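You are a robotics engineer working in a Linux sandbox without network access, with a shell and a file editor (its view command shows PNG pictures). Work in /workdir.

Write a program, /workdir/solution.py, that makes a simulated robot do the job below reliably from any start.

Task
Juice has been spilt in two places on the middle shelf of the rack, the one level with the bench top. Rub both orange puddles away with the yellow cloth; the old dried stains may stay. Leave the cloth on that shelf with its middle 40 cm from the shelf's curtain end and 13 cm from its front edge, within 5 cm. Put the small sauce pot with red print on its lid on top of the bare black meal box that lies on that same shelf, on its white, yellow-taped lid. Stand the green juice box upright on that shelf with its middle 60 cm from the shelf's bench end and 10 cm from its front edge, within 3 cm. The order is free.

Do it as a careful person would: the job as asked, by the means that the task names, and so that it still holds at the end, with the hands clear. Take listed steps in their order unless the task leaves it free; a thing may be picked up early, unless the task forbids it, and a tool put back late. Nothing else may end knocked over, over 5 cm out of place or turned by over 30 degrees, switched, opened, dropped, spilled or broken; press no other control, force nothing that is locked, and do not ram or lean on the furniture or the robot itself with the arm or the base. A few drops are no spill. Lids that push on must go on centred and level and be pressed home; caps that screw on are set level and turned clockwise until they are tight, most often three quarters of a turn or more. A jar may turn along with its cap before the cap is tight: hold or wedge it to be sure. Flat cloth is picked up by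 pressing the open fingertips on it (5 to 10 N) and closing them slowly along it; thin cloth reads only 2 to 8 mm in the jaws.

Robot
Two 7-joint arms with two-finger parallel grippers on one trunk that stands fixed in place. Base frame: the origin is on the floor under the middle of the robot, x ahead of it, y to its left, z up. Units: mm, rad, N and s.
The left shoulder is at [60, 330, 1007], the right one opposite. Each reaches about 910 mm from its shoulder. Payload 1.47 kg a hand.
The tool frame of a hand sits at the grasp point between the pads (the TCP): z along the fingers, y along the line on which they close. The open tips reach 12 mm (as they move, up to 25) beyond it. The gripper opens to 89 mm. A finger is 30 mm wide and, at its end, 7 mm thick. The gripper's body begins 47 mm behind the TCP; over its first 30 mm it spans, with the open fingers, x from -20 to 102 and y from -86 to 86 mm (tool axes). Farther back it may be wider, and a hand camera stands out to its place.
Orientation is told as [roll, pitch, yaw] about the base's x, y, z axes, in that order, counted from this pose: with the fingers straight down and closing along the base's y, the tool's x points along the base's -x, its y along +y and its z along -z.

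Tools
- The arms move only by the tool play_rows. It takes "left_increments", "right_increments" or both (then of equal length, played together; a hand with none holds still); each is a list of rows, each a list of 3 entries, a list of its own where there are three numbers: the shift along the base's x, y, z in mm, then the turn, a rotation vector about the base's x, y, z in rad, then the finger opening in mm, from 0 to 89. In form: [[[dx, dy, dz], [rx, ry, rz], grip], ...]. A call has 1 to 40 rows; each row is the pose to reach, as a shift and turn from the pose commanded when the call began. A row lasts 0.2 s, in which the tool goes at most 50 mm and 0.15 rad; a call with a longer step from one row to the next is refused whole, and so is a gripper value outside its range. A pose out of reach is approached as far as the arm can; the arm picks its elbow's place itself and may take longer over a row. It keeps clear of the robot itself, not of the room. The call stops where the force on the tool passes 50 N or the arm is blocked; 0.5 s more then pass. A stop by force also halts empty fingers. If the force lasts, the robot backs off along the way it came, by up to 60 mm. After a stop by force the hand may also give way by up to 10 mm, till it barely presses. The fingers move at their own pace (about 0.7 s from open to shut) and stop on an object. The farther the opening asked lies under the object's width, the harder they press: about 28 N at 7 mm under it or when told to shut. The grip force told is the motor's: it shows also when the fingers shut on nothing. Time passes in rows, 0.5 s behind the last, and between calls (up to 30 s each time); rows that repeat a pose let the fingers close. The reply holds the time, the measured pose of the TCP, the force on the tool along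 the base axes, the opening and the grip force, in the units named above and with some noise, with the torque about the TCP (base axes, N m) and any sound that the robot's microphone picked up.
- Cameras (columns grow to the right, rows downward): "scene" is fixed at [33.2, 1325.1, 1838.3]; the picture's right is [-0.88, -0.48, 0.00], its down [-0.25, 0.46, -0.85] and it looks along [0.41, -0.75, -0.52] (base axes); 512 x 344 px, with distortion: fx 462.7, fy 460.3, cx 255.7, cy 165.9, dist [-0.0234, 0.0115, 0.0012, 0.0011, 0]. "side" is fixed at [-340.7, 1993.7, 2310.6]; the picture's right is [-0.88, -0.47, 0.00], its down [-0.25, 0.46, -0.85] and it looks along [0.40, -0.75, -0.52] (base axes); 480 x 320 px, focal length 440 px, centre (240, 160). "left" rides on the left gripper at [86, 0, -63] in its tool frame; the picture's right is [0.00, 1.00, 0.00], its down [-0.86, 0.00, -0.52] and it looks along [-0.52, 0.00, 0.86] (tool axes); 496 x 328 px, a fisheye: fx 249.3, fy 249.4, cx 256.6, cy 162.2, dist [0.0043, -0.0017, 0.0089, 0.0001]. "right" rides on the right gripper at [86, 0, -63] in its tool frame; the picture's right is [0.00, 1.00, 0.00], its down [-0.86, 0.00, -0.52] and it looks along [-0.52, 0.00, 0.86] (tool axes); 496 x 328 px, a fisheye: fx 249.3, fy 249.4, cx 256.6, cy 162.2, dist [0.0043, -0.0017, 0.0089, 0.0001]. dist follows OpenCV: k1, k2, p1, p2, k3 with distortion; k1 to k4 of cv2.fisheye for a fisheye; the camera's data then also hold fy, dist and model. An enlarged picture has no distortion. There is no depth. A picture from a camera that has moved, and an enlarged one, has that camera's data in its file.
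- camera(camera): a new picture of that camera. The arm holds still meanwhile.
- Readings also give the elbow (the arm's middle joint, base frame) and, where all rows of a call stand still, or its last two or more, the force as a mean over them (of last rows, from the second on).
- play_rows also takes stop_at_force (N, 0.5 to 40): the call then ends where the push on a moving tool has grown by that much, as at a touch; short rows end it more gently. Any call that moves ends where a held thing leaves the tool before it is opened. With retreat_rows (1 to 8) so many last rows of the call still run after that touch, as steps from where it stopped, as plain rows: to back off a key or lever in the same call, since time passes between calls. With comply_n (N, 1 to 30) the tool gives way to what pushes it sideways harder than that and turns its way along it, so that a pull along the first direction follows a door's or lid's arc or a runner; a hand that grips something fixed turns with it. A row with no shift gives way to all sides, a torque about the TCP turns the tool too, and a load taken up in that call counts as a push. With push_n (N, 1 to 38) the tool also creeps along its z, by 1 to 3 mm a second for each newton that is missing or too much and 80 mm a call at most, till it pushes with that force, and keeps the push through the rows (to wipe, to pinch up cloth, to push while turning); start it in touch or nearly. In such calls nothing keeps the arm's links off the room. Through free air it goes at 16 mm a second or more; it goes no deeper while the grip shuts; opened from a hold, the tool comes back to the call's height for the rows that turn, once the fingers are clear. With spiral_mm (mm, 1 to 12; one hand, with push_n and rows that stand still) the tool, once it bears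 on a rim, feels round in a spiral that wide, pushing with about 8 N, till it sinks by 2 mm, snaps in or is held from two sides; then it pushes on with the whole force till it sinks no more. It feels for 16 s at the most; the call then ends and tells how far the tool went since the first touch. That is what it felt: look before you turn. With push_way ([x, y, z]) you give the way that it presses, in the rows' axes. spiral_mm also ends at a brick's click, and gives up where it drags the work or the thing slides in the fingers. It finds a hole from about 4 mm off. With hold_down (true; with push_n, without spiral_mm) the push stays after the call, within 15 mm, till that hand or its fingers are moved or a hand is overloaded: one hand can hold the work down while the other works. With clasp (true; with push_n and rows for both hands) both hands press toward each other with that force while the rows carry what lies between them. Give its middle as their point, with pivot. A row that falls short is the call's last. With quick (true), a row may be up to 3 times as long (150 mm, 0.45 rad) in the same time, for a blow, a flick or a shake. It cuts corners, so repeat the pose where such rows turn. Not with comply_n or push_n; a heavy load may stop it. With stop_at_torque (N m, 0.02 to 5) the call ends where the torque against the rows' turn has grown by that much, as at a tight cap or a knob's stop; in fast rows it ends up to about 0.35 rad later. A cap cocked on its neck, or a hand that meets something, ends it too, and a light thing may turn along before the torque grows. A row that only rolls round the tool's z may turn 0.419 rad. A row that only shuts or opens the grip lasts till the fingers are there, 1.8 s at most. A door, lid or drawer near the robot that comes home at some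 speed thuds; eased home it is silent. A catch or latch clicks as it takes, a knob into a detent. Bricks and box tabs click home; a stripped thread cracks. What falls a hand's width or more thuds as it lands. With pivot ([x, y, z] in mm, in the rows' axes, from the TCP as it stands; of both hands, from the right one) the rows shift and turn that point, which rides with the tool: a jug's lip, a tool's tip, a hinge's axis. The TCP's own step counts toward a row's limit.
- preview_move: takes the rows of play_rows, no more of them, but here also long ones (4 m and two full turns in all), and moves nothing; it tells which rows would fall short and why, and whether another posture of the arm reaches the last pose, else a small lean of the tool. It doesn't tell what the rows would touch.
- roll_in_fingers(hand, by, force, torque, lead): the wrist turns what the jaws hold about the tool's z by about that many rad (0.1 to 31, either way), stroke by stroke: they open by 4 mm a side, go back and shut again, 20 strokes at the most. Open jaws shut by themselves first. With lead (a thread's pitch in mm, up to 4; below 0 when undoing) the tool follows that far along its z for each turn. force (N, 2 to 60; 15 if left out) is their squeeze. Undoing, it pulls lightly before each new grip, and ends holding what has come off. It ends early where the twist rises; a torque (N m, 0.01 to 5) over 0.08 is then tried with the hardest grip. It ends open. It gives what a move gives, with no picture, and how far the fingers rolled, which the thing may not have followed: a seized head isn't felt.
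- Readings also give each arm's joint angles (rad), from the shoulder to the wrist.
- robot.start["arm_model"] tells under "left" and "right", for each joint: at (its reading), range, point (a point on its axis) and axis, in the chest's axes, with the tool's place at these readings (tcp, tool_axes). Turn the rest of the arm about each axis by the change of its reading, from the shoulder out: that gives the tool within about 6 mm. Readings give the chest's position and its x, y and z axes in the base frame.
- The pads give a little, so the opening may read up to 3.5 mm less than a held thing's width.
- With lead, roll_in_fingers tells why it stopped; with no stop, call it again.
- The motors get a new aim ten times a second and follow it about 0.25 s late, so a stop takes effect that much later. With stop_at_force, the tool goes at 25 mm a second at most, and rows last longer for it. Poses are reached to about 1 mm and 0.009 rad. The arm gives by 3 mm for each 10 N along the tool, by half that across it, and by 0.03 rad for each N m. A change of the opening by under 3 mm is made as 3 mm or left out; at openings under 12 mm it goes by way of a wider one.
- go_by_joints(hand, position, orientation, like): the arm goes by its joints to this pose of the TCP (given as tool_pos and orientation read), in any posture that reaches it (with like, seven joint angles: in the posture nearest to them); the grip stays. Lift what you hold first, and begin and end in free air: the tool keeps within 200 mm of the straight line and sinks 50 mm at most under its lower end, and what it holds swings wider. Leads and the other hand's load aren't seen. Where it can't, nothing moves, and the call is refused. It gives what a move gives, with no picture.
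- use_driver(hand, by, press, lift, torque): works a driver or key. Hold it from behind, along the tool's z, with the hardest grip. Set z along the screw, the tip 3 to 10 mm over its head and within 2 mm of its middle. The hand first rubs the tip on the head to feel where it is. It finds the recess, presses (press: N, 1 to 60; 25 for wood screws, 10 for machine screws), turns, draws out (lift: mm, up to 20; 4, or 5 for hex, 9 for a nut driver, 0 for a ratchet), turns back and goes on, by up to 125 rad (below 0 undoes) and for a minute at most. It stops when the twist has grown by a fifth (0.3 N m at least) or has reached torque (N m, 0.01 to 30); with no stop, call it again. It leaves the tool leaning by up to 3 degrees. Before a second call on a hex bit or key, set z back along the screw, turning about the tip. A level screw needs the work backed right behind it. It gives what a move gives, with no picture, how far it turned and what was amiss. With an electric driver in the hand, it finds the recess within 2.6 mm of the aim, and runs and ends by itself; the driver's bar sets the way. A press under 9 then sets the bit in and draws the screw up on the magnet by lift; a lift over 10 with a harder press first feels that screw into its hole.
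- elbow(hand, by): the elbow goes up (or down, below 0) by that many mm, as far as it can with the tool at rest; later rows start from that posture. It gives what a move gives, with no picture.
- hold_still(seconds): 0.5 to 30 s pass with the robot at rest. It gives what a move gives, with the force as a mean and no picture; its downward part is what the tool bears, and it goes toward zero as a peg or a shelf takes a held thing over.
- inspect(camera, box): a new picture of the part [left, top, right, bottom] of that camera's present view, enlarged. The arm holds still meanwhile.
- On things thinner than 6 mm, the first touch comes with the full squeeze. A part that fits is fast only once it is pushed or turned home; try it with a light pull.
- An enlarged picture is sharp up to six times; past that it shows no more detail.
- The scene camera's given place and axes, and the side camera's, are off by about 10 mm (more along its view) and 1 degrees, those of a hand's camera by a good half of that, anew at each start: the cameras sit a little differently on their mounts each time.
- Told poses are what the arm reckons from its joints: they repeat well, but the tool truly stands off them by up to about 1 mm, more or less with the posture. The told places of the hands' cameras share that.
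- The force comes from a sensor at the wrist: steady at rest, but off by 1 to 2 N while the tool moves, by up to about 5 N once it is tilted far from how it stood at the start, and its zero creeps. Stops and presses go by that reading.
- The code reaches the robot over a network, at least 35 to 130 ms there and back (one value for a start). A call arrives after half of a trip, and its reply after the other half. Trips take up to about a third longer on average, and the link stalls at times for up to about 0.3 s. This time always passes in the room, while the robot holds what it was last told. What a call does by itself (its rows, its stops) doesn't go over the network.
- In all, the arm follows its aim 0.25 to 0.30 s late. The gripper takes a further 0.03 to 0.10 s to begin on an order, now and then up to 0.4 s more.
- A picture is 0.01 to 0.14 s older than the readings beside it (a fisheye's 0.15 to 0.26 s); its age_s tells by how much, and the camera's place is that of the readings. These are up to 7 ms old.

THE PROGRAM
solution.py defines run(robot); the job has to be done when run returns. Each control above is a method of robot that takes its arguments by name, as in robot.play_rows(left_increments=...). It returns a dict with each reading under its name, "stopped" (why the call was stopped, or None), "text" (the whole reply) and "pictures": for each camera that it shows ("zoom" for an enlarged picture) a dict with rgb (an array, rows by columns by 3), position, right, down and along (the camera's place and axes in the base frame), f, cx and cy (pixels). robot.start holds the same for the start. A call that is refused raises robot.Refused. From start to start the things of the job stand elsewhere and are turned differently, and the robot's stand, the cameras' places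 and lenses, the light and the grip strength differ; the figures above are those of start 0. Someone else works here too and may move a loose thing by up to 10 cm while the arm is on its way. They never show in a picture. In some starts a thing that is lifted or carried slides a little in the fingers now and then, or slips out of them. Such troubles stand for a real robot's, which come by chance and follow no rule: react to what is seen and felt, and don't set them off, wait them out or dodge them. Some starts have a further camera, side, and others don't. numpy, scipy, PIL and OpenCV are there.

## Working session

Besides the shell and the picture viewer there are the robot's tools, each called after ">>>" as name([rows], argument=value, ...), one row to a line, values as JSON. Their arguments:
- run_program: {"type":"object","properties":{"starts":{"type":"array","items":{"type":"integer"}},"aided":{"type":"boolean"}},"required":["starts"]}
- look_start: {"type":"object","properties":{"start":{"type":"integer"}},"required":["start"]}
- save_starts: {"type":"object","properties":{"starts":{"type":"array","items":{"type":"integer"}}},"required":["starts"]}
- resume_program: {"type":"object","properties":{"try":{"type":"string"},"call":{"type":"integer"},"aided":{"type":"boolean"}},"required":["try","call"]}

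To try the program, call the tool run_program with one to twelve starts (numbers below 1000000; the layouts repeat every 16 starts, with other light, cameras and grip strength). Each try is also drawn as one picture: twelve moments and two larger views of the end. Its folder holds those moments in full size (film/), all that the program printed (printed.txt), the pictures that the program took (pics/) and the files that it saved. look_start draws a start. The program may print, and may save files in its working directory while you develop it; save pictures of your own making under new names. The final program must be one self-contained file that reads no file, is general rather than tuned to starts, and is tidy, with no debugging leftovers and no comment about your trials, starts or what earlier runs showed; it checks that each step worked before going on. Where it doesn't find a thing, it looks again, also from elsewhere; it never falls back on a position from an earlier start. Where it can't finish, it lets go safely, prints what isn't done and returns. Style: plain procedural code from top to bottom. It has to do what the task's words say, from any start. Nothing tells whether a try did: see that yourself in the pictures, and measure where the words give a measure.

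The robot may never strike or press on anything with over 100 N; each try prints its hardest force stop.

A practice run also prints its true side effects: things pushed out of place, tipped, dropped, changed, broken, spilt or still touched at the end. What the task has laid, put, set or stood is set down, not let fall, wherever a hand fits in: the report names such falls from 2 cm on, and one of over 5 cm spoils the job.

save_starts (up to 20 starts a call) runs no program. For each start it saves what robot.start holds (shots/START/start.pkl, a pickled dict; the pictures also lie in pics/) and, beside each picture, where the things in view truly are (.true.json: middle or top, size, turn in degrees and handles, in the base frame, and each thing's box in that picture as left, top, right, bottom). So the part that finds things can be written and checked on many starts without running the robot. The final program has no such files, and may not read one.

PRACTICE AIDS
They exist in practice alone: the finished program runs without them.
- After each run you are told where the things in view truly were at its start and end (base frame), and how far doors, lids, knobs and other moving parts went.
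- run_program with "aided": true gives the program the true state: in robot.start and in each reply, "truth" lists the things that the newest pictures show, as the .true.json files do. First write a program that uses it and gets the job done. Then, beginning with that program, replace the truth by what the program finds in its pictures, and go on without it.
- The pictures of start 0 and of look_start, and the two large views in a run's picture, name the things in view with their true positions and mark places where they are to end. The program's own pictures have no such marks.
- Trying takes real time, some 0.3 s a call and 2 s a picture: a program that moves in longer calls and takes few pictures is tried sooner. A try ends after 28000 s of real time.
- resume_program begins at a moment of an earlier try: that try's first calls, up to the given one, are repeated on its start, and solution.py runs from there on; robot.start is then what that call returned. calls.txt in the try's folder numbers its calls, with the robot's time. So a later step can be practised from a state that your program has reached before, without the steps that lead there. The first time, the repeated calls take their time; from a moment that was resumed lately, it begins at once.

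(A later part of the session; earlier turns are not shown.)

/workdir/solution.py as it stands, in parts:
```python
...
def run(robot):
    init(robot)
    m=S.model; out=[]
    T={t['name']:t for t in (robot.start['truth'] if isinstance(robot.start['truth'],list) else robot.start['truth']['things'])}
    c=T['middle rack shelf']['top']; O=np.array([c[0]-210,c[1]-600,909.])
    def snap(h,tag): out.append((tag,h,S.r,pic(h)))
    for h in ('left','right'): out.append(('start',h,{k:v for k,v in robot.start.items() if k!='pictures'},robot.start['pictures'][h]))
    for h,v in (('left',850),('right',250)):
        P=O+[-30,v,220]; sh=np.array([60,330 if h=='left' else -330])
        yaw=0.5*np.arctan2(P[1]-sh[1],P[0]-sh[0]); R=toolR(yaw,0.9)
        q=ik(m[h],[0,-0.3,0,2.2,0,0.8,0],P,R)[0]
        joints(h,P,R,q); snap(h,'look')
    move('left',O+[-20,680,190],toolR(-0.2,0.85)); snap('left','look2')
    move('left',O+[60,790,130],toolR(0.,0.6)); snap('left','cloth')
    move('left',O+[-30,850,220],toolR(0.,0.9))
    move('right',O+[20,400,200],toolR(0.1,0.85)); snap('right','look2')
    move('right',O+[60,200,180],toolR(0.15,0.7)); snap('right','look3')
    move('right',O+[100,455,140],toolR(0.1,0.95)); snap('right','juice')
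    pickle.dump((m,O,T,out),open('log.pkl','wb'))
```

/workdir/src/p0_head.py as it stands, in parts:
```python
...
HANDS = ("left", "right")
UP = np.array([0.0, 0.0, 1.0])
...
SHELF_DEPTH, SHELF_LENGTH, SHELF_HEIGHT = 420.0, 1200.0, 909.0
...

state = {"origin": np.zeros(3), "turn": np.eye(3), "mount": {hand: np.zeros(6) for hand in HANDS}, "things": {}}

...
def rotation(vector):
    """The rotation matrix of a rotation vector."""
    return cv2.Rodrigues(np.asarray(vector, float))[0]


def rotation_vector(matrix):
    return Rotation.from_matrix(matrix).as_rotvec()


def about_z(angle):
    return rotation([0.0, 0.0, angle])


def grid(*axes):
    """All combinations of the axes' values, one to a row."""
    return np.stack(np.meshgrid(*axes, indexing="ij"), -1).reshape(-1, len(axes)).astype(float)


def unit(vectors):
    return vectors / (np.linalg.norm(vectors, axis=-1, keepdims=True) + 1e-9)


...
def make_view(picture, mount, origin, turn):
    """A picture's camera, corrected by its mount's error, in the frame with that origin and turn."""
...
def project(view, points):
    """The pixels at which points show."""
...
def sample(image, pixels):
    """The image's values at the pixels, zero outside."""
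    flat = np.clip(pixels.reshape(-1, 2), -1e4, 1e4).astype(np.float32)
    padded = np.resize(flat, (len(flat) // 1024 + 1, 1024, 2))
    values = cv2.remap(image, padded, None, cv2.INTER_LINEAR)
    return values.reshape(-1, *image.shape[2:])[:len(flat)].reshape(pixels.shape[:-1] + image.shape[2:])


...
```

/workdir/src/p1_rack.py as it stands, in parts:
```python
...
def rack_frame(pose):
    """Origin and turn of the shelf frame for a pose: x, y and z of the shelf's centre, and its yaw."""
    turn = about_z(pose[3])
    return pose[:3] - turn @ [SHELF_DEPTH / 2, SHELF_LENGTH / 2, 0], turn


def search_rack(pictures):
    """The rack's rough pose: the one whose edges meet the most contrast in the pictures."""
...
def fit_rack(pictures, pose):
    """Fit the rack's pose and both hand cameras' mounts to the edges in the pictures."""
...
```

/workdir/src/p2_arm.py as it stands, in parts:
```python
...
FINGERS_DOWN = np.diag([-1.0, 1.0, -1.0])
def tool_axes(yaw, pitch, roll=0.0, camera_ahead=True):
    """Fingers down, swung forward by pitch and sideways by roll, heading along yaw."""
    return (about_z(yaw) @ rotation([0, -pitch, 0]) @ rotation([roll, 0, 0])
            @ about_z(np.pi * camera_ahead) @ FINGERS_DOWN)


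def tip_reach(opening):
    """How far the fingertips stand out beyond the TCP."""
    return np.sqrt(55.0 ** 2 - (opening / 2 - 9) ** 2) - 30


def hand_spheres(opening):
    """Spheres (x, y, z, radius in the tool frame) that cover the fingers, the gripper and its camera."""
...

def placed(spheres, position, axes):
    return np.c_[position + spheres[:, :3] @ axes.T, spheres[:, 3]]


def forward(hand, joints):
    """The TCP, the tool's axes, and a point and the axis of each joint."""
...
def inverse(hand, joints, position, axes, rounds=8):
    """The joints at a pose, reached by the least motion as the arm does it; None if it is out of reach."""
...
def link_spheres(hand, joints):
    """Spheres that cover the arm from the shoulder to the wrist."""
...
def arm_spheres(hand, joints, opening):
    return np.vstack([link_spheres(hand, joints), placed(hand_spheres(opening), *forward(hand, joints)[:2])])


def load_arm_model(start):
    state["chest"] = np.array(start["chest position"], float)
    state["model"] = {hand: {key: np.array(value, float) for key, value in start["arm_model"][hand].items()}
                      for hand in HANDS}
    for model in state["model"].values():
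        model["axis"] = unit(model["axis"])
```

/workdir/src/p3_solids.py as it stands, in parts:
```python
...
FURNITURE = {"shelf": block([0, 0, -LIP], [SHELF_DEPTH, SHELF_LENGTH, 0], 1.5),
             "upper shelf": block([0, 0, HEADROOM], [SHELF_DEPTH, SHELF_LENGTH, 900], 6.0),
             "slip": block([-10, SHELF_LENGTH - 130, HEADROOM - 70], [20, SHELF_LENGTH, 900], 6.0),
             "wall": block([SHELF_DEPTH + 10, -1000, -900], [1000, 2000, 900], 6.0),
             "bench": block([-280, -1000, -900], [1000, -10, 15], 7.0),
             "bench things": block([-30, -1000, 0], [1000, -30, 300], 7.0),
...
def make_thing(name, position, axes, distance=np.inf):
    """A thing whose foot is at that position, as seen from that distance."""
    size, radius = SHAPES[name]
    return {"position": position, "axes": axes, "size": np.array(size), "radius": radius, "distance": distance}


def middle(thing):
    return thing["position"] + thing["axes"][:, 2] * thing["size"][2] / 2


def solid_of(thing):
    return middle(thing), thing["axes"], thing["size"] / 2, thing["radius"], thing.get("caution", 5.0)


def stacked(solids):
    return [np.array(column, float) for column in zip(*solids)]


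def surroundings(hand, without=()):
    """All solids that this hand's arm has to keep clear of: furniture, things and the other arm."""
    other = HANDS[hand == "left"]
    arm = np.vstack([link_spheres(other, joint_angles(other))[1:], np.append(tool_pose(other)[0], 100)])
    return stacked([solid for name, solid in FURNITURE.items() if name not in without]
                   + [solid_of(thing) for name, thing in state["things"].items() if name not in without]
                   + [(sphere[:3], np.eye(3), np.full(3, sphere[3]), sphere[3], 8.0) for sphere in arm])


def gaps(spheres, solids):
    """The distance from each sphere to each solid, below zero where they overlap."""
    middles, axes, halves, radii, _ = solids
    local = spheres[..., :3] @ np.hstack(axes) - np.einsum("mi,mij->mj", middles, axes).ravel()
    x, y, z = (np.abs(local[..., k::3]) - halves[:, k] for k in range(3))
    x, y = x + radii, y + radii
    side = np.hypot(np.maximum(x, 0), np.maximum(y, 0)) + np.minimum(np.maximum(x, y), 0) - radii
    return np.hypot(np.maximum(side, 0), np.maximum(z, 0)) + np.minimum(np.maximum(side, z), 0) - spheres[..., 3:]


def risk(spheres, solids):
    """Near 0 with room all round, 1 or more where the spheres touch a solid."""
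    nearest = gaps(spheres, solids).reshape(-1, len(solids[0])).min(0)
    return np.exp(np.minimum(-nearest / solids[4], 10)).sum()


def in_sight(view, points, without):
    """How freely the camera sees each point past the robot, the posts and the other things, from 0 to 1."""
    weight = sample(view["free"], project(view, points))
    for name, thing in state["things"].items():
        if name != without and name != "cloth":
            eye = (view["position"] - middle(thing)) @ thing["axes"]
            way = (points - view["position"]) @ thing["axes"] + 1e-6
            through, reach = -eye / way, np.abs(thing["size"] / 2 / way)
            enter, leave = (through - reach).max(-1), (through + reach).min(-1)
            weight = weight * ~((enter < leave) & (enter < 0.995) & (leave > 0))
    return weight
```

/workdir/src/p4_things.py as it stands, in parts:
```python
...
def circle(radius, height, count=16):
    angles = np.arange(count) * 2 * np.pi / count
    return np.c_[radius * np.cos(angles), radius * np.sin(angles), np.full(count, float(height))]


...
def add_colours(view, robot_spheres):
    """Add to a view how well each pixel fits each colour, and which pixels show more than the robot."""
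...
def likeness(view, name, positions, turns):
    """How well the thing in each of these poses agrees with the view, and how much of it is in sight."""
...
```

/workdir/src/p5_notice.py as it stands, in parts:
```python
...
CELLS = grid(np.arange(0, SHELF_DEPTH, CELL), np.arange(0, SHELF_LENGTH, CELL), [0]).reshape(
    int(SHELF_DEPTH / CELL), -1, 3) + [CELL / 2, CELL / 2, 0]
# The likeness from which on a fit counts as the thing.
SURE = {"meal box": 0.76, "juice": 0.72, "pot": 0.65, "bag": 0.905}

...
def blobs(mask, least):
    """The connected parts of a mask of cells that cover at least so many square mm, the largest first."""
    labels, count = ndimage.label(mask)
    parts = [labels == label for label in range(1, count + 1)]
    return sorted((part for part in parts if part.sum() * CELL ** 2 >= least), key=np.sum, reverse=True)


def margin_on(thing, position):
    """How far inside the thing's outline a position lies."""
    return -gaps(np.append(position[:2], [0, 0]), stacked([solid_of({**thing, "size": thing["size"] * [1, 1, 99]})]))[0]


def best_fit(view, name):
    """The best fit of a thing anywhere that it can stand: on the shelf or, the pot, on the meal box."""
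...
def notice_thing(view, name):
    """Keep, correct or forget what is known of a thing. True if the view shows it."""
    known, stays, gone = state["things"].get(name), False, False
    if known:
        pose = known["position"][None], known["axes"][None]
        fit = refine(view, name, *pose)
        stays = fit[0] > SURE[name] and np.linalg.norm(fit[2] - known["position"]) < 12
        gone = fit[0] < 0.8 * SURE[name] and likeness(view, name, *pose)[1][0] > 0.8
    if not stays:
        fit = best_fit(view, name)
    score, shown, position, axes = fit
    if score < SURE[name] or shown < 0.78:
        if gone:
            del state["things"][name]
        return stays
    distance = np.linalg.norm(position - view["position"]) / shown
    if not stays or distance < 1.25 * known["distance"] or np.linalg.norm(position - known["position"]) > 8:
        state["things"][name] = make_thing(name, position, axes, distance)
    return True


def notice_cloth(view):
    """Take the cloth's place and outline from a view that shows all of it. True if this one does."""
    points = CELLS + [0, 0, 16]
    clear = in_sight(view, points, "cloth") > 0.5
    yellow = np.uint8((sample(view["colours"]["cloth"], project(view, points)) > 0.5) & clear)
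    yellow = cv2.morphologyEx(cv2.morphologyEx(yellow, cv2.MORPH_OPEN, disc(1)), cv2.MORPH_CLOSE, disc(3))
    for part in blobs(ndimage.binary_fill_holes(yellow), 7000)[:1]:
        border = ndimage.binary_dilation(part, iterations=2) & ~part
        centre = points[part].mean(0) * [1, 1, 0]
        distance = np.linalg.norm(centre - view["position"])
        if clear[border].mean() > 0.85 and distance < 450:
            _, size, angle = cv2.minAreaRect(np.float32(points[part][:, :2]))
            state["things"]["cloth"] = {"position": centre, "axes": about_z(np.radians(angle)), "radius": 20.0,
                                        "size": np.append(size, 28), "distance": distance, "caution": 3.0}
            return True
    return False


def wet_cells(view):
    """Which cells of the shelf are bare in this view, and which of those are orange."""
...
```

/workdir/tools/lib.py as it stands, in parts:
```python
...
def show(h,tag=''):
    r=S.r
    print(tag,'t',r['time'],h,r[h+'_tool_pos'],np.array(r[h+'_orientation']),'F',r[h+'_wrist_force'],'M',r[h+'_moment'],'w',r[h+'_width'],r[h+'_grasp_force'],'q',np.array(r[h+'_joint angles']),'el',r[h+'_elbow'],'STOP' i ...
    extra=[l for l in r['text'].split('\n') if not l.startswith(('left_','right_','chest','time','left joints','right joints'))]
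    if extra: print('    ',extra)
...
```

View /workdir/v/a.png

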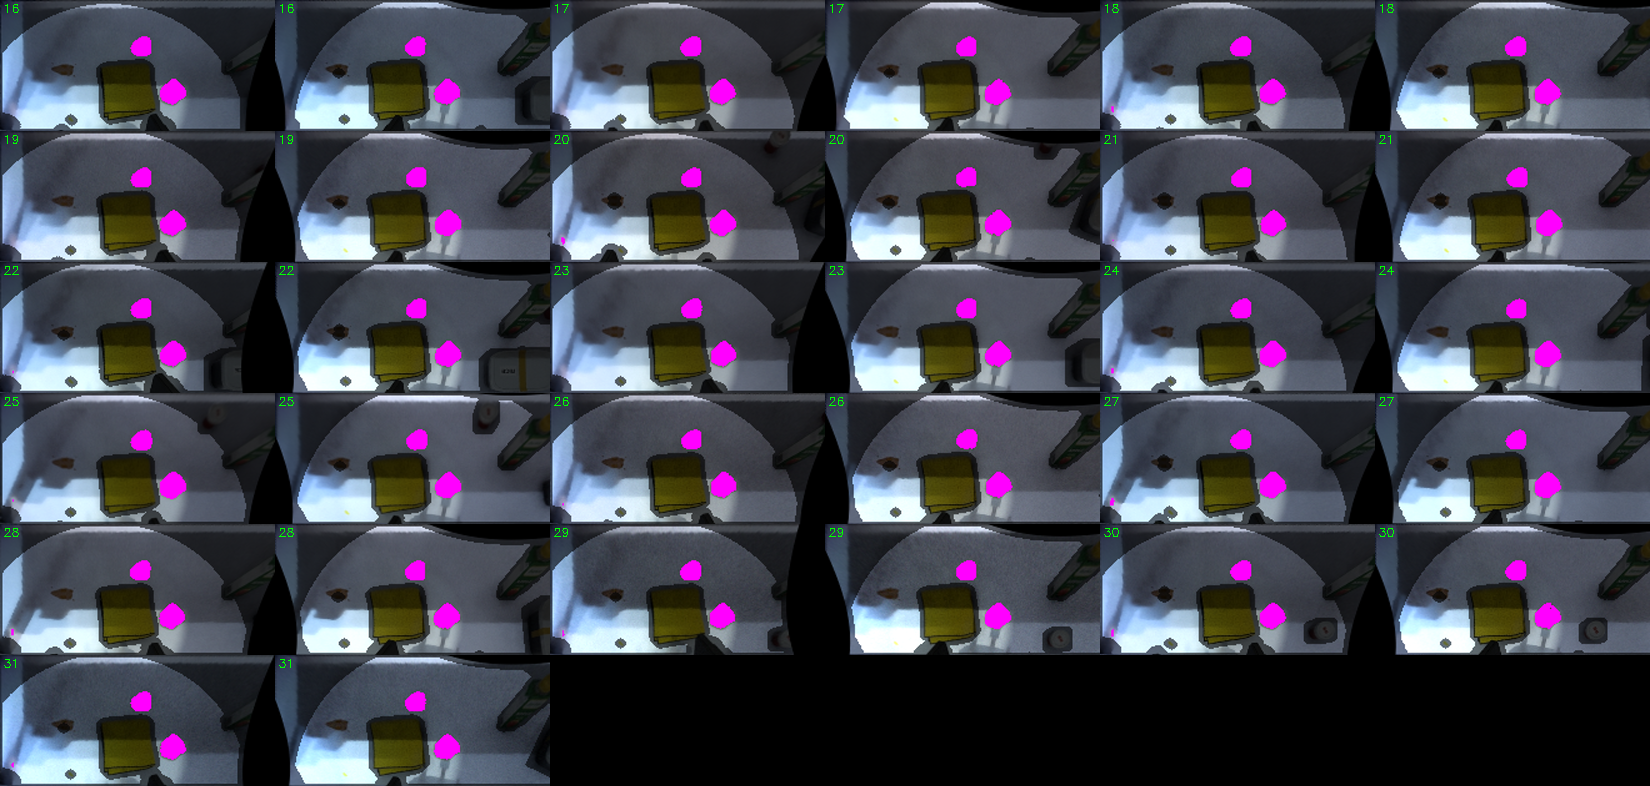

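```bash
cd /workdir && python3 - <<'EOF'
s=open('src/p5_notice.py').read()
s=s.replace('''    known, stays, gone = state["things"].get(name), False, False
''','''    known, stays, gone, needed = state["things"].get(name), False, False, SURE[name]
''').replace('''    if not stays:
        fit = best_fit(view, name)
    score, shown, position, axes = fit
    if score < SURE[name] or shown < 0.78:''','''        needed = needed if stays else max(needed, likeness(view, name, *pose)[0][0] + 0.08)
    if not stays:
        fit = best_fit(view, name)
    score, shown, position, axes = fit
    if score < needed or shown < (0.9 if name == "bag" else 0.78):''')
s=s.replace('''if clear[border].mean() > 0.85 and distance < 450:''','''if clear[border].mean() > 0.85 and np.linalg.norm((centre - view["position"])[:2]) < 0.85 * view["position"][2]:''')
open('src/p5_notice.py','w').write(s)
s=open('src/p3_solids.py').read()
a=s.index('def surroundings'); b=s.index('def gaps')
s=s[:a]+'''def surroundings(hand, without=()):
    """All that this hand's arm has to keep clear of: the furniture, the things and the other arm at rest."""
    other = HANDS[hand == "left"]
    joints = state["rest"][other]
    arm = np.vstack([link_spheres(other, joints)[[3, 5, 7, 10]], np.append(forward(other, joints)[0] + 60 * UP, 100)])
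    return stacked([solid for name, solid in FURNITURE.items() if name not in without]
                   + [solid_of(thing) for name, thing in state["things"].items() if name not in without]
                   + [(sphere[:3], np.eye(3), np.full(3, sphere[3]), sphere[3], 8.0) for sphere in arm])


'''+s[b:]
a=s.index('def in_sight')
s=s[:a]+'''def unblocked(eye, points, without):
    """Which points no thing hides from an eye."""
    clear = np.ones(points.shape[:-1], bool)
    for name, thing in state["things"].items():
        if name not in (without, "cloth"):
            way = (points - eye) @ thing["axes"] + 1e-6
            through, reach = (middle(thing) - eye) @ thing["axes"] / way, np.abs(thing["size"] / 2 / way)
            enter, leave = (through - reach).max(-1), (through + reach).min(-1)
            clear &= (enter > leave) | (enter > 0.995) | (leave < 0)
    return clear


def in_sight(view, points, without):
    """How freely the camera sees each point past the robot and the other things, from 0 to 1."""
    return sample(view["free"], project(view, points)) * unblocked(view["position"], points, without)
'''
open('src/p3_solids.py','w').write(s)
s=open('src/p2_arm.py').read()
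s=s.replace('''def placed(spheres, position, axes):
    return np.c_[position + spheres[:, :3] @ axes.T, spheres[:, 3]]
''','''def placed(spheres, poses):
    """The spheres as they stand at each of these poses, all in one list."""
    centres = np.vstack([position + spheres[:, :3] @ axes.T for position, axes in poses])
    return np.c_[centres, np.tile(spheres[:, 3], len(poses))]
''').replace('placed(hand_spheres(opening), *forward(hand, joints)[:2])','placed(hand_spheres(opening), [forward(hand, joints)[:2]])')
open('src/p2_arm.py','w').write(s)
s=open('src/p0_head.py').read()
s=s.replace('''    return Rotation.from_matrix(matrix).as_rotvec()''','''    return Rotation.from_matrix(matrix).as_rotvec()''')
a=s.index('state = {'); b=s.index('\n',a)
s=s[:a]+'''# Where the juice box and the cloth are to end.
JUICE_GOAL, CLOTH_GOAL = np.array([100.0, 600.0, 0.0]), np.array([130.0, SHELF_LENGTH - 400.0, 0.0])

# What the program knows: the shelf frame, the cameras' mounts, the things, and what the robot is doing.
state = {}'''+s[b:]
open('src/p0_head.py','w').write(s)
EOF
cat > src/p6_plan.py <<'EOF'


# ---------------------------------------------------------------- planning

# A way or a grasp whose cost passes this is too tight to be tried.
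TOO_RISKY = 1.2


def reading(hand, name):
    return np.array(state["reading"][f"{hand}_{name}"], float)


def tool_pose(hand):
    axes = Rotation.from_euler("xyz", reading(hand, "orientation")).as_matrix() @ FINGERS_DOWN
    return (reading(hand, "tool_pos") - state["origin"]) @ state["turn"], state["turn"].T @ axes


def shifted(pose, shift):
    return pose[0] + shift, pose[1]


def through(corners, stride=30.0):
    """Evenly spaced poses from the first corner, which is left out, through the others."""
    poses = []
    for (start, start_axes), (end, end_axes) in zip(corners, corners[1:]):
        turn = rotation_vector(end_axes @ start_axes.T)
        count = int(np.ceil(max(np.linalg.norm(end - start) / stride, np.linalg.norm(turn) / 0.1, 0.01)))
        poses += [(start + part * (end - start), rotation(part * turn) @ start_axes)
                  for part in np.arange(1, count + 1) / count]
    return poses


def follow(hand, joints, poses, solids, rounds=8):
    """The arm through these poses: the risk for its links and joints, and its last posture."""
    postures = []
    for pose in poses:
        joints = inverse(hand, joints, *pose, rounds)
        if joints is None:
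            return np.inf, None
        postures.append(joints)
    limits = state["model"][hand]["range"]
    play = np.minimum(postures - limits[:, 0], limits[:, 1] - postures).min(0)
    spheres = np.vstack([link_spheres(hand, posture) for posture in postures])
    return risk(spheres, solids) + np.exp(-play / 0.15).sum(), joints


def detours(start, goal, front):
    """Ways from start to goal as lists of corners: straight, over the top, round the front, and at random."""
    (here, here_axes), (there, there_axes) = start, goal
    ways = [[]]
    for depth in (SHELF_DEPTH, min(here[0], there[0]), front):
        for rise in (0, 20, 50, 90, 140, 200):
            height = min(here[2], there[2]) + rise
            ways.append([(np.array([min(x, depth), y, max(z, height)]), axes) for (x, y, z), axes in (start, goal)])
    chance, turn = np.random.default_rng(0), rotation_vector(there_axes @ here_axes.T)
    for _ in range(50):
        parts = np.sort(chance.random(chance.integers(1, 3)))
        points = here + np.outer(parts, there - here) + chance.normal(0, 60, (len(parts), 3)) + 40 * UP
        ways.append([(np.maximum(point, [front, 0, min(here[2], there[2])]), rotation(part * turn) @ here_axes)
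                     for part, point in zip(parts, points)])
    return [[start, *way, goal] for way in ways]


def route(hand, joints, start, goal, body, solids):
    """The cheapest way to a pose: (cost, corners, last posture). A load stays low and over the shelf."""
    ways, floor = [], risk(placed(body, [start, goal]), solids)
    for corners in detours(start, goal, 50.0 if state["held"] else -80.0):
        points = np.array([corner[0] for corner in corners])
        cost = 0.0003 * np.linalg.norm(np.diff(points, axis=0), axis=1).sum()
        cost += 0.002 * bool(state["held"]) * (points[:, 2].max() - points[[0, -1], 2].max())
        ways.append((cost, corners))
    best = (np.inf, None, None)
    for cost, corners in sorted(ways, key=lambda way: way[0]):
        if cost > best[0] - 0.02:
            break
        cost += max(risk(placed(body, through(corners, 15.0)), solids) - floor, 0)
        if cost < min(best[0] - 0.02, TOO_RISKY):
            links, last = follow(hand, joints, through(corners), solids)
            best = min(best, (cost + links, corners, last), key=lambda way: way[0])
    return best


def option(hand, corners, body, solids, cost, **more):
    """A way to do a step: the hand comes to the first corner by any route and passes straight through the rest."""
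    poses = corners[:1] + through(corners, 25.0)
    return {"hand": hand, "corners": corners, "poses": poses, "body": body, "solids": solids,
            "cost": cost + risk(placed(body, poses), solids), **more}


def in_reach(choice, joints):
    """What it costs the arm to take the option's poses, coming from about that posture."""
    return follow(choice["hand"], joints, choice["poses"], choice["solids"], 30)[0]


def best_option(options, sequel=None):
    """The cheapest option with its route, or None. The sequel tells the cost of what is to come after it."""
    best, routed = {"total": TOO_RISKY + 0.5}, 0
    for choice in sorted(options, key=lambda choice: choice["cost"]):
        hand = choice["hand"]
        if choice["cost"] > min(best["total"] - 0.1, TOO_RISKY) or routed >= (6 if "way" in best else 25):
            break
        joints = reading(hand, "joint angles")
        strain = in_reach(choice, joints)
        after = sequel(choice) if sequel and choice["cost"] + strain < TOO_RISKY else 0.0
        if choice["cost"] + strain > TOO_RISKY or choice["cost"] + strain + after > best["total"] - 0.1:
            continue
        routed += 1
        cost, way, joints = route(hand, joints, tool_pose(hand), choice["corners"][0], choice["body"], choice["solids"])
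        if cost < TOO_RISKY:
            total = choice["cost"] + cost + after + follow(hand, joints, choice["poses"], choice["solids"])[0]
            best = min(best, {**choice, "way": way, "total": total}, key=lambda plan: plan["total"])
    return best if "way" in best else None


def heading(hand, point):
    """The direction from the shoulder to a point."""
    offset = point - forward(hand, state["rest"][hand])[2][0]
    return np.arctan2(offset[1], offset[0])
EOF
cat > src/p7_move.py <<'EOF'


# ---------------------------------------------------------------- moving and looking

OPEN = 89.0


def play(hand, poses, opening=None, **options):
    """Play poses as rows. Tells why they were stopped, or None."""
    state["opening"][hand] = float(state["opening"][hand] if opening is None else opening)
    for first in range(0, len(poses), 40):
        start, start_axes = tool_pose(hand)
        rows = [[(state["turn"] @ (position - start)).tolist(),
                 (state["turn"] @ rotation_vector(axes @ start_axes.T)).tolist(), state["opening"][hand]]
                for position, axes in poses[first:first + 40]]
        state["reading"] = state["robot"].play_rows(**{f"{hand}_increments": rows}, **options)
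        if state["held"]:
            name, offset, turn = state["held"]
            position, axes = tool_pose(hand)
            state["things"][name] = make_thing(name, position + axes @ offset, axes @ turn)
        if state["reading"]["stopped"]:
            return state["reading"]["stopped"]
    return None


def move(hand, corners, stride=30.0, opening=None, **options):
    """Go straight through the corners. True if the hand got to the last one."""
    stopped = play(hand, through([tool_pose(hand)] + corners, stride), opening, **options)
    return not stopped and np.linalg.norm(tool_pose(hand)[0] - corners[-1][0]) < 10


def set_fingers(hand, opening):
    play(hand, [tool_pose(hand)], opening)


def rest_pose(hand):
    """A pose before the shoulder, clear of the rack, with the camera looking ahead."""
    position = np.array([350.0, 360.0 if hand == "left" else -360.0, 1160.0])
    return (position - state["origin"]) @ state["turn"], state["turn"].T @ tool_axes(0.0, 0.65)


def rest(hand):
    """Take a hand out of the rack, and its arm into the posture of rest. True if it got there."""
    goal = rest_pose(hand)
    if hand == state["working"]:
        body, solids = hand_spheres(state["opening"][hand]), surroundings(hand)
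        way = route(hand, reading(hand, "joint angles"), tool_pose(hand), goal, body, solids)[1]
        if way is None or not move(hand, way[1:], 40.0):
            return False
        state["working"] = None
    if np.abs(reading(hand, "joint angles") - state["rest"][hand]).max() > 0.15:
        axes = state["turn"] @ goal[1] @ FINGERS_DOWN
        state["reading"] = state["robot"].go_by_joints(
            hand=hand, position=(state["origin"] + state["turn"] @ goal[0]).tolist(),
            orientation=Rotation.from_matrix(axes).as_euler("xyz").tolist(), like=state["rest"][hand].tolist())
    return True


def come_to(plan, opening=None):
    """Bring the plan's hand along its route, once the other one is out of the way. True if it got there."""
    hand = plan["hand"]
    if state["working"] not in (None, hand) and not rest(state["working"]):
        return False
    state["working"] = hand
    return move(hand, plan["way"][1:], 18.0 if state["held"] else 36.0, opening)


def snapshot(hand):
    """A picture from a hand's camera, with the arms' postures and openings."""
    state["reading"] = state["robot"].camera(camera=hand)
    arms = [(arm, reading(arm, "joint angles"), reading(arm, "width")) for arm in HANDS]
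    return hand, state["reading"]["pictures"][hand], arms


def take_in(hand, picture, arms):
    """Learn from a snapshot. Gives the names of the things that it shows."""
    view = make_view(picture, state["mount"][hand], state["origin"], state["turn"])
    add_colours(view, np.vstack([arm_spheres(*arm) for arm in arms]))
    held = state["held"][0] if state["held"] else None
    shown = [name for name in LOOKS if name != held and notice_thing(view, name)]
    bare, wet = wet_cells(view)
    state["wet"] = np.where(bare, wet, state["wet"])
    state["bare"] |= bare
    return shown + ["cloth"] * notice_cloth(view)


def look(hand):
    return take_in(*snapshot(hand))


def viewpoint(point, hands=HANDS, swing=0.0, backs=(170, 110, 230)):
    """A plan that brings a camera before and above a point, from the side by the angle swing."""
    options = []
    for hand in hands:
        solids, natural = surroundings(hand), 0.5 * heading(hand, point)
        for back, aside, height in grid(backs, [0, -0.4, 0.4], [220, 180]):
            bearing = about_z(swing + aside)[:, 0]
            pose = np.append(point[:2] - back * bearing[:2], height), tool_axes(natural + 0.7 * (swing + aside), 0.9)
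            hidden = not unblocked(pose[0] + 105 * UP, point[None] + 60 * UP, None)[0]
            cost = 0.3 * abs(aside) + 0.001 * abs(back - backs[0]) + 0.002 * (220 - height) + 0.3 * hidden
            cost += 0.3 * abs(natural) + 0.1 * (hand != state["working"])
            options.append(option(hand, [pose], hand_spheres(OPEN), solids, cost))
    return best_option(options)


def look_at(point, swing=0.0):
    """Go and look at a point. Gives the names of the things seen."""
    plan = viewpoint(np.asarray(point, float), swing=swing)
    return look(plan["hand"]) if plan and come_to(plan, OPEN) else []


def find(name, afresh=False):
    """Make sure of a thing: look where it was, from several sides, then all along the shelf. True if it is found."""
    if name in state["things"] and not afresh:
        return True
    last = state["last"].get(name)
    looks = [(last, swing) for swing in (0.0, 0.6, -0.6)] if last is not None else []
    looks += [([x, y, 0], 0.0) for x in (140, 280) for y in (200, 400, 600, 800, 1000)]
    return any(name in look_at(*where) for where in looks)
EOF
python3 - <<'EOF'
s=open('/workdir/src/p7_move.py').read()
s=s.replace('''    state["bare"] |= bare
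    return shown + ["cloth"] * notice_cloth(view)
''','''    state["bare"] |= bare
    shown += ["cloth"] * notice_cloth(view)
    state["last"].update({name: thing["position"] for name, thing in state["things"].items()})
    return shown
''')
open('/workdir/src/p7_move.py','w').write(s)
EOF
cat > src/p8_jobs.py <<'EOF'


# ---------------------------------------------------------------- moving the pot and the juice box

# For each thing: the height of the grasp on its axis, its width along its x and its y, and the best pitch.
GRASPS = {"pot": (31.0, (54.0, 54.0), 0.75), "juice": (72.0, (34.0, 42.0), 1.0)}
HOVER, LIFT = 70.0, 14.0


def load_spheres(name, offset, turn):
    """Spheres in the tool frame that cover a held thing."""
    if name == "pot":
        spheres = np.c_[np.vstack([circle(14, 7, 6), circle(20, 25, 10)]), np.full(16, 7.0)]
    else:
        spheres = grid([-9, 9], [-13, 13], [9, 30, 52, 74, 96, 109], [9])
    return placed(spheres, [(offset, turn)])


def grasp_options(name, hand):
    """Ways to close the jaws, level, across a thing."""
    thing, solids, options = state["things"][name], surroundings(hand), []
    height, widths, best_pitch = GRASPS[name]
    point = thing["position"] + height * thing["axes"][:, 2]
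    natural = 0.6 * heading(hand, point)
    if name == "pot":
        yaws = [(yaw, widths[0]) for yaw in np.arange(-1.35, 1.4, 0.15)]
    else:
        facing = np.arctan2(thing["axes"][1, 0], thing["axes"][0, 0])
        yaws = [((facing + k * np.pi / 2 + np.pi) % (2 * np.pi) - np.pi, widths[k % 2 == 0]) for k in range(4)]
    for yaw, width in yaws:
        for pitch, lean, room in grid(best_pitch + np.arange(-0.3, 0.4, 0.1), [1.0, 0.5], [30, 16]):
            if abs(yaw - natural) > 1.7:
                continue
            axes = tool_axes(yaw, pitch)
            under = tip_reach(width) * np.cos(pitch) + 16 * np.sin(pitch)
            grasp = np.append(point[:2], max(point[2], thing["position"][2] + under + 5.5)), axes
            hover = shifted(grasp, HOVER * unit((1 - lean) * UP - lean * axes[:, 2]))
            cost = 0.1 * (yaw - natural) ** 2 + 0.6 * (pitch - best_pitch) ** 2 + 0.05 * (1 - lean) + 0.01 * (30 - room)
            cost += 0.1 * (hand != state["working"])
            options.append(option(hand, [hover, grasp], hand_spheres(width + room), solids, cost,
                                  width=width, opening=width + room))
    return options


def hold_of(name, pose):
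    """How a thing sits in the jaws that have closed on it at this pose: (name, its foot, its axes), tool frame."""
    thing = state["things"][name]
    offset = (thing["position"] - pose[0]) @ pose[1] * [1, 0, 1]
    return name, offset, pose[1].T @ thing["axes"]


def goal_of(name):
    if name == "juice":
        return JUICE_GOAL
    box = state["things"]["meal box"]
    return box["position"] + box["size"][2] * UP


def placing_options(hand, held, axes, width):
    """Ways to stand a thing, held with the tool at these axes, on its goal and to come away from it."""
    name, offset, turn = held
    goal, solids, options = goal_of(name), surroundings(hand, [name]), []
    natural = 0.6 * heading(hand, goal)
    body = np.vstack([hand_spheres(width), load_spheres(*held)])
    lean = np.cross((axes @ turn)[:, 2], UP)
    upright = rotation(unit(lean) * np.arccos(np.clip((axes @ turn)[2, 2], -1, 1))) @ axes
    facing = np.arctan2(upright[1, 2], upright[0, 2])
    for yaw in natural + np.arange(-1.2, 1.25, 0.15):
        final = about_z(yaw - facing) @ upright
        down = goal - final @ offset, final
        away = shifted(down, HOVER * unit(0.4 * UP - final[:, 2]))
        leaving = risk(placed(hand_spheres(width + 24), through([shifted(down, 10 * UP), away], 25.0)), solids)
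        cost = 0.1 * (yaw - natural) ** 2 + 0.03 * (yaw - facing) ** 2 + 0.5 * leaving
        options.append(option(hand, [shifted(down, LIFT * UP)], body, solids, cost, down=down, away=away))
    return options


def plan_grasp(name):
    """The best grasp of a thing from which it can also be stood on its goal."""
    costs = {}

    def placing_cost(grasp):
        hand, pose = grasp["hand"], grasp["corners"][-1]
        key = hand, grasp["width"], round(pose[1][2, 2], 2)
        if key not in costs:
            options = sorted(placing_options(hand, hold_of(name, pose), pose[1], grasp["width"]), key=lambda way: way["cost"])
            costs[key] = min(way["cost"] + in_reach(way, state["rest"][hand]) for way in options[:8])
        return costs[key]

    return best_option([grasp for hand in HANDS for grasp in grasp_options(name, hand)], placing_cost)


def holding(hand, width):
    return reading(hand, "grasp_force") > 4 and abs(reading(hand, "width") - width) < 9


def pick_up(name):
    """Look at a thing from close by and grasp it. Gives the plan that was used, or None."""
    for looks in range(5):
        plan = plan_grasp(name) if find(name) else None
        if plan is None:
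            return None
        hand, (hover, grasp) = plan["hand"], plan["corners"]
        close = (looks > 0 and np.linalg.norm(tool_pose(hand)[0] - hover[0]) < 25
                 and np.linalg.norm(rotation_vector(hover[1] @ tool_pose(hand)[1].T)) < 0.25)
        if not come_to(plan, plan["opening"]):
            return None
        if close:
            break
        if name not in look(hand) and not find(name, afresh=True):
            return None
    else:
        return None
    if move(hand, [grasp], 8.0, stop_at_force=5):
        for squeeze in (3, 7):
            set_fingers(hand, plan["width"] - squeeze)
            if holding(hand, plan["width"]):
                state["held"] = hold_of(name, tool_pose(hand))
                return plan
        set_fingers(hand, plan["opening"])
    move(hand, [hover], 15.0)
    return None


def let_go(hand, opening, away):
    """Open the jaws and draw the hand back."""
    state["held"] = None
    set_fingers(hand, opening)
    move(hand, [away], 15.0)


def set_down(hand, name, width):
    """Carry the held thing to its goal and lower it till it stands. True if it was set down there."""
    if not move(hand, [shifted(tool_pose(hand), LIFT * UP)], 7.0):
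        return False
    for _ in range(4):
        goal = goal_of(name)
        plan = best_option(placing_options(hand, state["held"], tool_pose(hand)[1], width))
        if plan is None or not come_to(plan) or not holding(hand, width):
            return False
        look(hand)
        if name == "pot" and "meal box" not in state["things"]:
            return False
        if np.linalg.norm(goal_of(name) - goal) > 10:
            continue
        stopped = play(hand, through([tool_pose(hand), shifted(plan["down"], -6 * UP)], 2.0), stop_at_force=3.5)
        if stopped and holding(hand, width):
            let_go(hand, width + 24, plan["away"])
            return True
        return False
    return False


def put_away(hand, width):
    """After a carry that failed: lower what is still held onto what lies under it, and clear the hand."""
    name = state["held"][0]
    if holding(hand, width):
        foot = state["things"][name]["position"]
        play(hand, through([tool_pose(hand), shifted(tool_pose(hand), -(foot[2] + 8) * UP)], 3.0), stop_at_force=3.5)
    else:
        state["last"][name] = state["things"].pop(name)["position"]
    position, axes = tool_pose(hand)
    let_go(hand, width + 24, (position + HOVER * unit(0.6 * UP - axes[:, 2]), axes))


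def transfer(name):
    """Take a thing to its goal, and look at the outcome."""
    plan = pick_up(name) if name == "juice" or find("meal box") else None
    if plan and not set_down(plan["hand"], name, plan["width"]):
        put_away(plan["hand"], plan["width"])
    find(name, afresh=True)


def pot_placed():
    pot, box = state["things"].get("pot"), state["things"].get("meal box")
    return bool(pot and box) and pot["position"][2] > 30 and margin_on(box, pot["position"]) > 32


def juice_placed():
    juice = state["things"].get("juice")
    return bool(juice) and juice["axes"][2, 2] > 0.95 and np.linalg.norm((juice["position"] - JUICE_GOAL)[:2]) < 18


# ---------------------------------------------------------------- wiping

PRESS = {"push_n": 8, "push_way": [0, 0, -1]}
PINCH_HEIGHT, RUB_HEIGHT = 30.0, 45.0


def puddles():
    """The cells of each orange patch that is still on the shelf."""
    return [CELLS[part] for part in blobs(state["wet"] & state["spilt"], 60)]


def rub_corners(start):
    """The corners of a zigzag over each puddle, and last the cloth's goal."""
    corners, left = [start], puddles()
    while left:
        cells = left.pop(int(np.argmin([np.linalg.norm(cells.mean(0) - corners[-1]) for cells in left])))
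        centre, half = (cells.max(0) + cells.min(0)) / 2, np.ptp(cells, axis=0) / 2
        reach = max(half[1] - 15, 6) * np.sign(corners[-1][1] - centre[1] + 0.1)
        lanes = np.linspace(reach, -reach, int(abs(reach) / 12) + 2)
        corners += [centre + [side * max(half[0] - 5, 20), lane, 0] for lane in lanes for side in (-1, 1)]
    return corners[1:] + [CLOTH_GOAL]


def wipe_options(hand):
    """Ways to pinch the cloth, each with the poses that rub the puddles."""
    centre, solids, options = state["things"]["cloth"]["position"], surroundings(hand, ["cloth"]), []
    obstacles = surroundings(hand, ["cloth", "shelf"])
    bunch = np.c_[grid([-65, -20, 20, 65], [-35, 35], [25]), np.full(8, 20.0)]
    nudges = grid(np.arange(-30, 31, 10), np.arange(-30, 31, 10), [0])
    for yaw, pitch in grid([0, -0.25, 0.25, -0.5, 0.5], [0.45, 0.55, 0.65, 0.75]):
        axes = tool_axes(yaw, pitch)
        body = np.vstack([placed(hand_spheres(20), [(RUB_HEIGHT * UP, axes)]), placed(bunch, [(0 * UP, about_z(yaw))])])
        corners = []
        for corner in rub_corners(centre):
            for nudge in nudges[np.argsort(np.linalg.norm(nudges, axis=1), kind="stable")]:
                if risk(body + np.append(corner + nudge, 0), obstacles) < 0.15:
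                    break
            corners.append((corner + nudge + RUB_HEIGHT * UP, axes))
        rub = through([(centre + RUB_HEIGHT * UP, axes)] + corners, 15.0)
        cost = risk(np.vstack([body + np.append(position[:2], [0, 0]) for position, _ in rub]), obstacles)
        cost += 0.3 * yaw ** 2 + 0.5 * (pitch - 0.45) + 0.1 * (hand != state["working"])
        options.append(option(hand, [(centre + [-40, 0, 150], axes), (centre + 55 * UP, axes)],
                              hand_spheres(OPEN), solids, cost, rub=corners))
    return options


def rubbing_cost(choice):
    poses = through([choice["corners"][-1]] + choice["rub"], 50.0)
    return follow(choice["hand"], state["rest"][choice["hand"]], poses, choice["solids"], 30)[0]


def pinch_cloth():
    """Look at the cloth from close by and gather it between the fingers. Gives the plan that was used, or None."""
    for _ in range(4):
        plan = best_option([way for hand in HANDS for way in wipe_options(hand)], rubbing_cost) if find("cloth") else None
        if plan is None or not come_to(plan, OPEN):
            return None
        hand, (hover, over) = plan["hand"], plan["corners"]
        if "cloth" not in look(hand):
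            find("cloth", afresh=True)
        elif np.linalg.norm((state["things"]["cloth"]["position"] - over[0])[:2]) < 15:
            break
    else:
        return None
    move(hand, [over], 25.0)
    if play(hand, through([tool_pose(hand), shifted(over, -45 * UP)], 6.0), stop_at_force=6):
        play(hand, [tool_pose(hand)] * 4, **PRESS)
        rows = [[[0, 0, 0], [0, 0, 0], float(opening)] for opening in np.maximum(np.linspace(85, -13, 23), 0)]
        state["reading"], state["opening"][hand] = state["robot"].play_rows(**{f"{hand}_increments": rows}, **PRESS), 0.0
        if reading(hand, "width") > 2.5:
            return plan
    let_go(hand, OPEN, hover)
    return None


def wipe():
    """Rub what is left of the puddles, leave the cloth on its goal, and look at the outcome."""
    plan = pinch_cloth()
    if plan:
        hand, corners = plan["hand"], plan["rub"]
        level = [(np.append(position[:2], tool_pose(hand)[0][2]), axes) for position, axes in corners]
        play(hand, through([tool_pose(hand)] + level, 15.0), **PRESS)
        position, axes = tool_pose(hand)
        state["last"]["cloth"] = state["things"]["cloth"]["position"] = position * [1, 1, 0]
        move(hand, [(position + 5 * UP, axes)])
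        let_go(hand, OPEN, (position + [-15, 0, 70], axes))
    find("cloth", afresh=True)
    for cells in puddles():
        look_at(cells.mean(0))


def cloth_placed():
    cloth = state["things"].get("cloth")
    return bool(cloth) and np.linalg.norm((cloth["position"] - CLOTH_GOAL)[:2]) < 28


def wiped():
    return state["spilt"].any() and not puddles() and cloth_placed()


# ---------------------------------------------------------------- the job

def begin(robot):
    """Set up what the program knows, and bring both arms to rest."""
    state.update(robot=robot, reading=robot.start, origin=np.zeros(3), turn=np.eye(3), things={}, last={}, held=None,
                 working=None, mount={hand: np.zeros(6) for hand in HANDS}, opening={hand: OPEN for hand in HANDS},
                 **{name: np.zeros(CELLS.shape[:2], bool) for name in ("wet", "bare", "spilt")})
    load_arm_model(robot.start)
    state["rest"] = {hand: inverse(hand, np.array([0, -0.5, 0, 2.2, 0, 0.8, 0]), *rest_pose(hand), 40) for hand in HANDS}
    for hand in HANDS:
        rest(hand)


def find_shelf():
    """Find the rack, look along its shelf from outside, and fit the rack and the cameras. True if it is found."""
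    pictures = [(hand, state["robot"].start["pictures"][hand]) for hand in HANDS]
    pictures += [snapshot(hand)[:2] for hand in HANDS]
    pose, state["mount"], support = fit_rack(pictures, search_rack(pictures)[0])
    if support < 0.4:
        return False
    state["origin"], state["turn"] = rack_frame(pose)
    snapshots = []
    for y, hands in ((220, ["right"]), (430, HANDS), (680, ["left"]), (860, ["left"])):
        plan = viewpoint(np.array([140.0, y, 0]), hands, backs=(175, 230))
        if plan and come_to(plan):
            snapshots.append(snapshot(plan["hand"]))
    pose, state["mount"], support = fit_rack(pictures + [shot[:2] for shot in snapshots], pose)
    state["origin"], state["turn"] = rack_frame(pose)
    for shot in snapshots:
        take_in(*shot)
    return support > 0.4


def find_puddles():
    """Mark the shelf round the two largest orange patches as spilt on. True if there are two."""
    for where in [None] + [[x, y, 0] for x in (140, 280) for y in (800, 600, 400, 200, 1000)]:
        if where:
            look_at(where)
        parts = blobs(state["wet"], 800)[:2]
        for part in parts:
            state["spilt"] |= ndimage.binary_dilation(part, iterations=5)
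        if len(parts) == 2:
            return True
    return False


def run(robot):
    begin(robot)
    if not find_shelf():
        print("Not done: the rack was not found, so nothing was moved.")
        return
    find("bag")
    find_puddles()
    steps = [("the pot on the meal box", pot_placed, lambda: transfer("pot")),
             ("wiping the puddles and leaving the cloth", wiped, wipe),
             ("standing the juice box on its place", juice_placed, lambda: transfer("juice"))]
    for _ in range(3):
        for _, done, work in steps:
            for _ in range(3):
                if not done():
                    work()
        for name in ("juice", "pot", "cloth"):
            find(name, afresh=True)
        if all(done() for _, done, _ in steps):
            break
    if state["working"]:
        rest(state["working"])
    for words, done, _ in steps:
        if not done():
            print("Not done:", words)
EOF
cat > tools/debug_tail.py <<'EOF'


# ---- development only
import time as _time, pickle as _pickle
np.set_printoptions(precision=1, suppress=True, linewidth=200)
_log = open("log.txt", "w"); _shots = []; _t0 = _time.time()
def _say(*a):
    print("%5.1f %4.0f" % (state["reading"].get("time", 0) if "reading" in state else 0, _time.time() - _t0), *a, file=_log, flush=True)
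def _yp(R):
    return "yaw %.2f pitch %.2f" % (np.arctan2(R[1, 2], R[0, 2]), np.arccos(-R[2, 2]))
def _things():
    return " ".join("%s(%.0f,%.0f,%.0f,%.0f%s)" % (n[0], *t["position"], np.degrees(np.arctan2(t["axes"][1, 0], t["axes"][0, 0])), "" if t["axes"][2,2] > .995 else " T%.0f" % np.degrees(np.arccos(t["axes"][2,2]))) for n, t in state["things"].items())
def _wrap(name, after, before=None):
    f = globals()[name]
    def g(*a, **k):
        t = _time.time()
        if before: before(*a, **k)
        r = f(*a, **k); after(r, _time.time() - t, *a, **k); return r
    globals()[name] = g
def _after_play(r, t, hand, poses, opening=None, **k):
    p, R = tool_pose(hand)
    _say("   play", hand[0], len(poses), p.round(0), _yp(R), "w %.1f g %.0f F" % (reading(hand, "width"), reading(hand, "grasp_force")), reading(hand, "wrist_force"), list(k)[:1] or "", (r or "")[:150])
def _after_take(r, t, hand, picture, arms):
    _shots.append((hand, picture, arms, state["reading"].get("truth"), _pickle.loads(_pickle.dumps({k: v for k, v in state.items() if k not in ("robot", "reading")})), {k: v for k, v in state["reading"].items() if k != "pictures"}))
    _say("  look#%d" % (len(_shots) - 1), hand[0], "".join(n[0] for n in r), _things(), "wet", [int(b.sum() * 16) for b in blobs(state["wet"], 40)])
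    T = state["reading"].get("truth")
    if T:
        T = T if isinstance(T, list) else T["things"]
        _say("    truth", " ".join("%s(%.0f,%.0f,%.0f,y%s,t%s)" % (x["name"][:5], *((np.array(x["centre"]) - state["origin"]) @ state["turn"]), x.get("yaw"), x.get("tilt")) for x in T if x["name"] in ("cleaning cloth", "chilli sauce pot", "taped box of rice", "juice box")))
def _after_option(r, t, options, sequel=None):
    if r is None: _say("  NO OPTION of", len(options), "best", sorted(round(o["cost"], 2) for o in options)[:3], "%.1fs" % t)
    elif sequel or state["held"]: _say("  plan", r["hand"], "cost %.2f total %.2f" % (r["cost"], r["total"]), r["corners"][-1][0].round(0), _yp(r["corners"][-1][1]), "vias", len(r["way"]) - 2, "%.1fs" % t)
_wrap("play", _after_play); _wrap("take_in", _after_take); _wrap("best_option", _after_option)
_wrap("fit_rack", lambda r, t, *a: _say("rack", r[0] * [1, 1, 1, 57.3], "support %.2f" % r[2]))
for _n in ("transfer", "wipe", "put_away", "pick_up", "set_down", "pinch_cloth"):
    _wrap(_n, lambda r, t, *a, _n=_n, **k: _say("<" + _n, bool(r)), lambda *a, _n=_n, **k: _say(">" + _n, *a))
_run = run
def run(robot):
    try: _run(robot)
    finally:
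        _say("END", _things()); _pickle.dump(_shots, open("shots.pkl", "wb"))
EOF
cat > build.sh <<'EOF'
#!/bin/bash
# build.sh [final]
cd /workdir; cat src/p*.py > solution.py
[ "$1" = final ] || cat tools/debug_tail.py $1 >> solution.py
python3 -m py_compile solution.py && rm -rf __pycache__
EOF
chmod +x build.sh; ./build.sh
wc -l solution.py
```

```text
1278 solution.py
```

>>> run_program(starts=[32], aided=true)

```text
start 32: the program crashed; ended at 7 s after 3 calls; force stops 0; side effects: none; picture: runs/008_start32/film.png
truly, at the start (base frame, mm): cleaning cloth middle [670.0, 449.0, 921.0], its own corners [[591.0, 517.0, 912.0], [588.0, 503.0, 918.0], [581.0, 504.0, 923.0], [600.0, 517.0, 930.0]], 29% lying open; middle rack shelf top [759.0, 250.0, 909.0], turned -90.0 degrees; chilli sauce pot middle [683.0, -247.0, 925.0], turned 129.0 degrees; taped box of rice middle [630.0, -10.0, 934.0], turned -90.0 degrees; juice box middle [750.0, 110.0, 968.0], turned -90.0 degrees; order slip middle [579.0, 428.0, 1456.0], its own corners [[550.0, 436.0, 1334.0], [550.0, 374.0, 1339.0], [626.0, 414.0, 1577.0], [625.0, 473.0, 1572.0]], 37% lying open; bag of order one middle [645.0, 42.0, 1481.0]; bag of order two middle [635.0, 352.0, 1474.0]; order slip middle [599.0, 144.0, 1479.0], its own corners [[554.0, 189.0, 1351.0], [546.0, 127.0, 1358.0], [641.0, 106.0, 1605.0], [648.0, 162.0, 1593.0]], 44% lying open
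truly, at the end (base frame, mm): cleaning cloth middle [670.0, 449.0, 921.0], its own corners [[591.0, 517.0, 912.0], [588.0, 503.0, 918.0], [581.0, 504.0, 923.0], [600.0, 517.0, 930.0]], 29% lying open; middle rack shelf top [759.0, 250.0, 909.0], turned -90.0 degrees; chilli sauce pot middle [683.0, -247.0, 925.0], turned 129.0 degrees; taped box of rice middle [630.0, -10.0, 934.0], turned -90.0 degrees; juice box middle [750.0, 110.0, 968.0], turned -90.0 degrees; order slip middle [579.0, 428.0, 1456.0], its own corners [[550.0, 436.0, 1334.0], [550.0, 374.0, 1339.0], [626.0, 414.0, 1577.0], [625.0, 473.0, 1572.0]], 37% lying open; bag of order two middle [635.0, 352.0, 1474.0]
Traceback (most recent call last):
  File "solution.py", line 1276, in run
    try: _run(robot)
         ~~~~^^^^^^^
  File "solution.py", line 1216, in run
    if not find_shelf():
           ~~~~~~~~~~^^
  File "solution.py", line 1184, in find_shelf
    pictures += [snapshot(hand)[:2] for hand in HANDS]
                 ~~~~~~~~^^^^^^
  File "solution.py", line 834, in snapshot
    arms = [(arm, reading(arm, "joint angles"), reading(arm, "width")) for arm in HANDS]
                  ~~~~~~~^^^^^^^^^^^^^^^^^^^^^
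  File "solution.py", line 655, in reading
    return np.array(state["reading"][f"{hand}_{name}"], float)
                    ~~~~~~~~~~~~~~~~^^^^^^^^^^^^^^^^^^
KeyError: 'left_joint angles'
```

```bash
cd /workdir && wc -l src/*.py tools/debug_tail.py && python3 - <<'EOF'
s=open('src/p7_move.py').read()
s=s.replace('''    state["reading"] = state["robot"].camera(camera=hand)
    arms = [(arm, reading(arm, "joint angles"), reading(arm, "width")) for arm in HANDS]
    return hand, state["reading"]["pictures"][hand], arms
''','''    arms = [(arm, reading(arm, "joint angles"), reading(arm, "width")) for arm in HANDS]
    return hand, state["robot"].camera(camera=hand)["pictures"][hand], arms
''')
open('src/p7_move.py','w').write(s)
s=open('tools/debug_tail.py').read()
s=s.replace('state["reading"].get("truth")','_truth[0]').replace('''_run = run
def run(robot):
''','''_run = run; _truth = [None]
class _Robot:
    def __init__(self, robot): self._r = robot
    def __getattr__(self, n): return getattr(self._r, n)
    def camera(self, **k):
        r = self._r.camera(**k); _truth[0] = r.get("truth"); return r
def run(robot):
    robot = _Robot(robot)
''')
open('tools/debug_tail.py','w').write(s)
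EOF
./build.sh; cat runs/008_start32/log.txt
```

```text
  110 src/p0_head.py
  100 src/p1_rack.py
   85 src/p2_arm.py
   86 src/p3_solids.py
  168 src/p4_things.py
   96 src/p5_notice.py
  118 src/p6_plan.py
  121 src/p7_move.py
  353 src/p8_jobs.py
   41 tools/debug_tail.py
 1278 total
  0.0   13 END 
```

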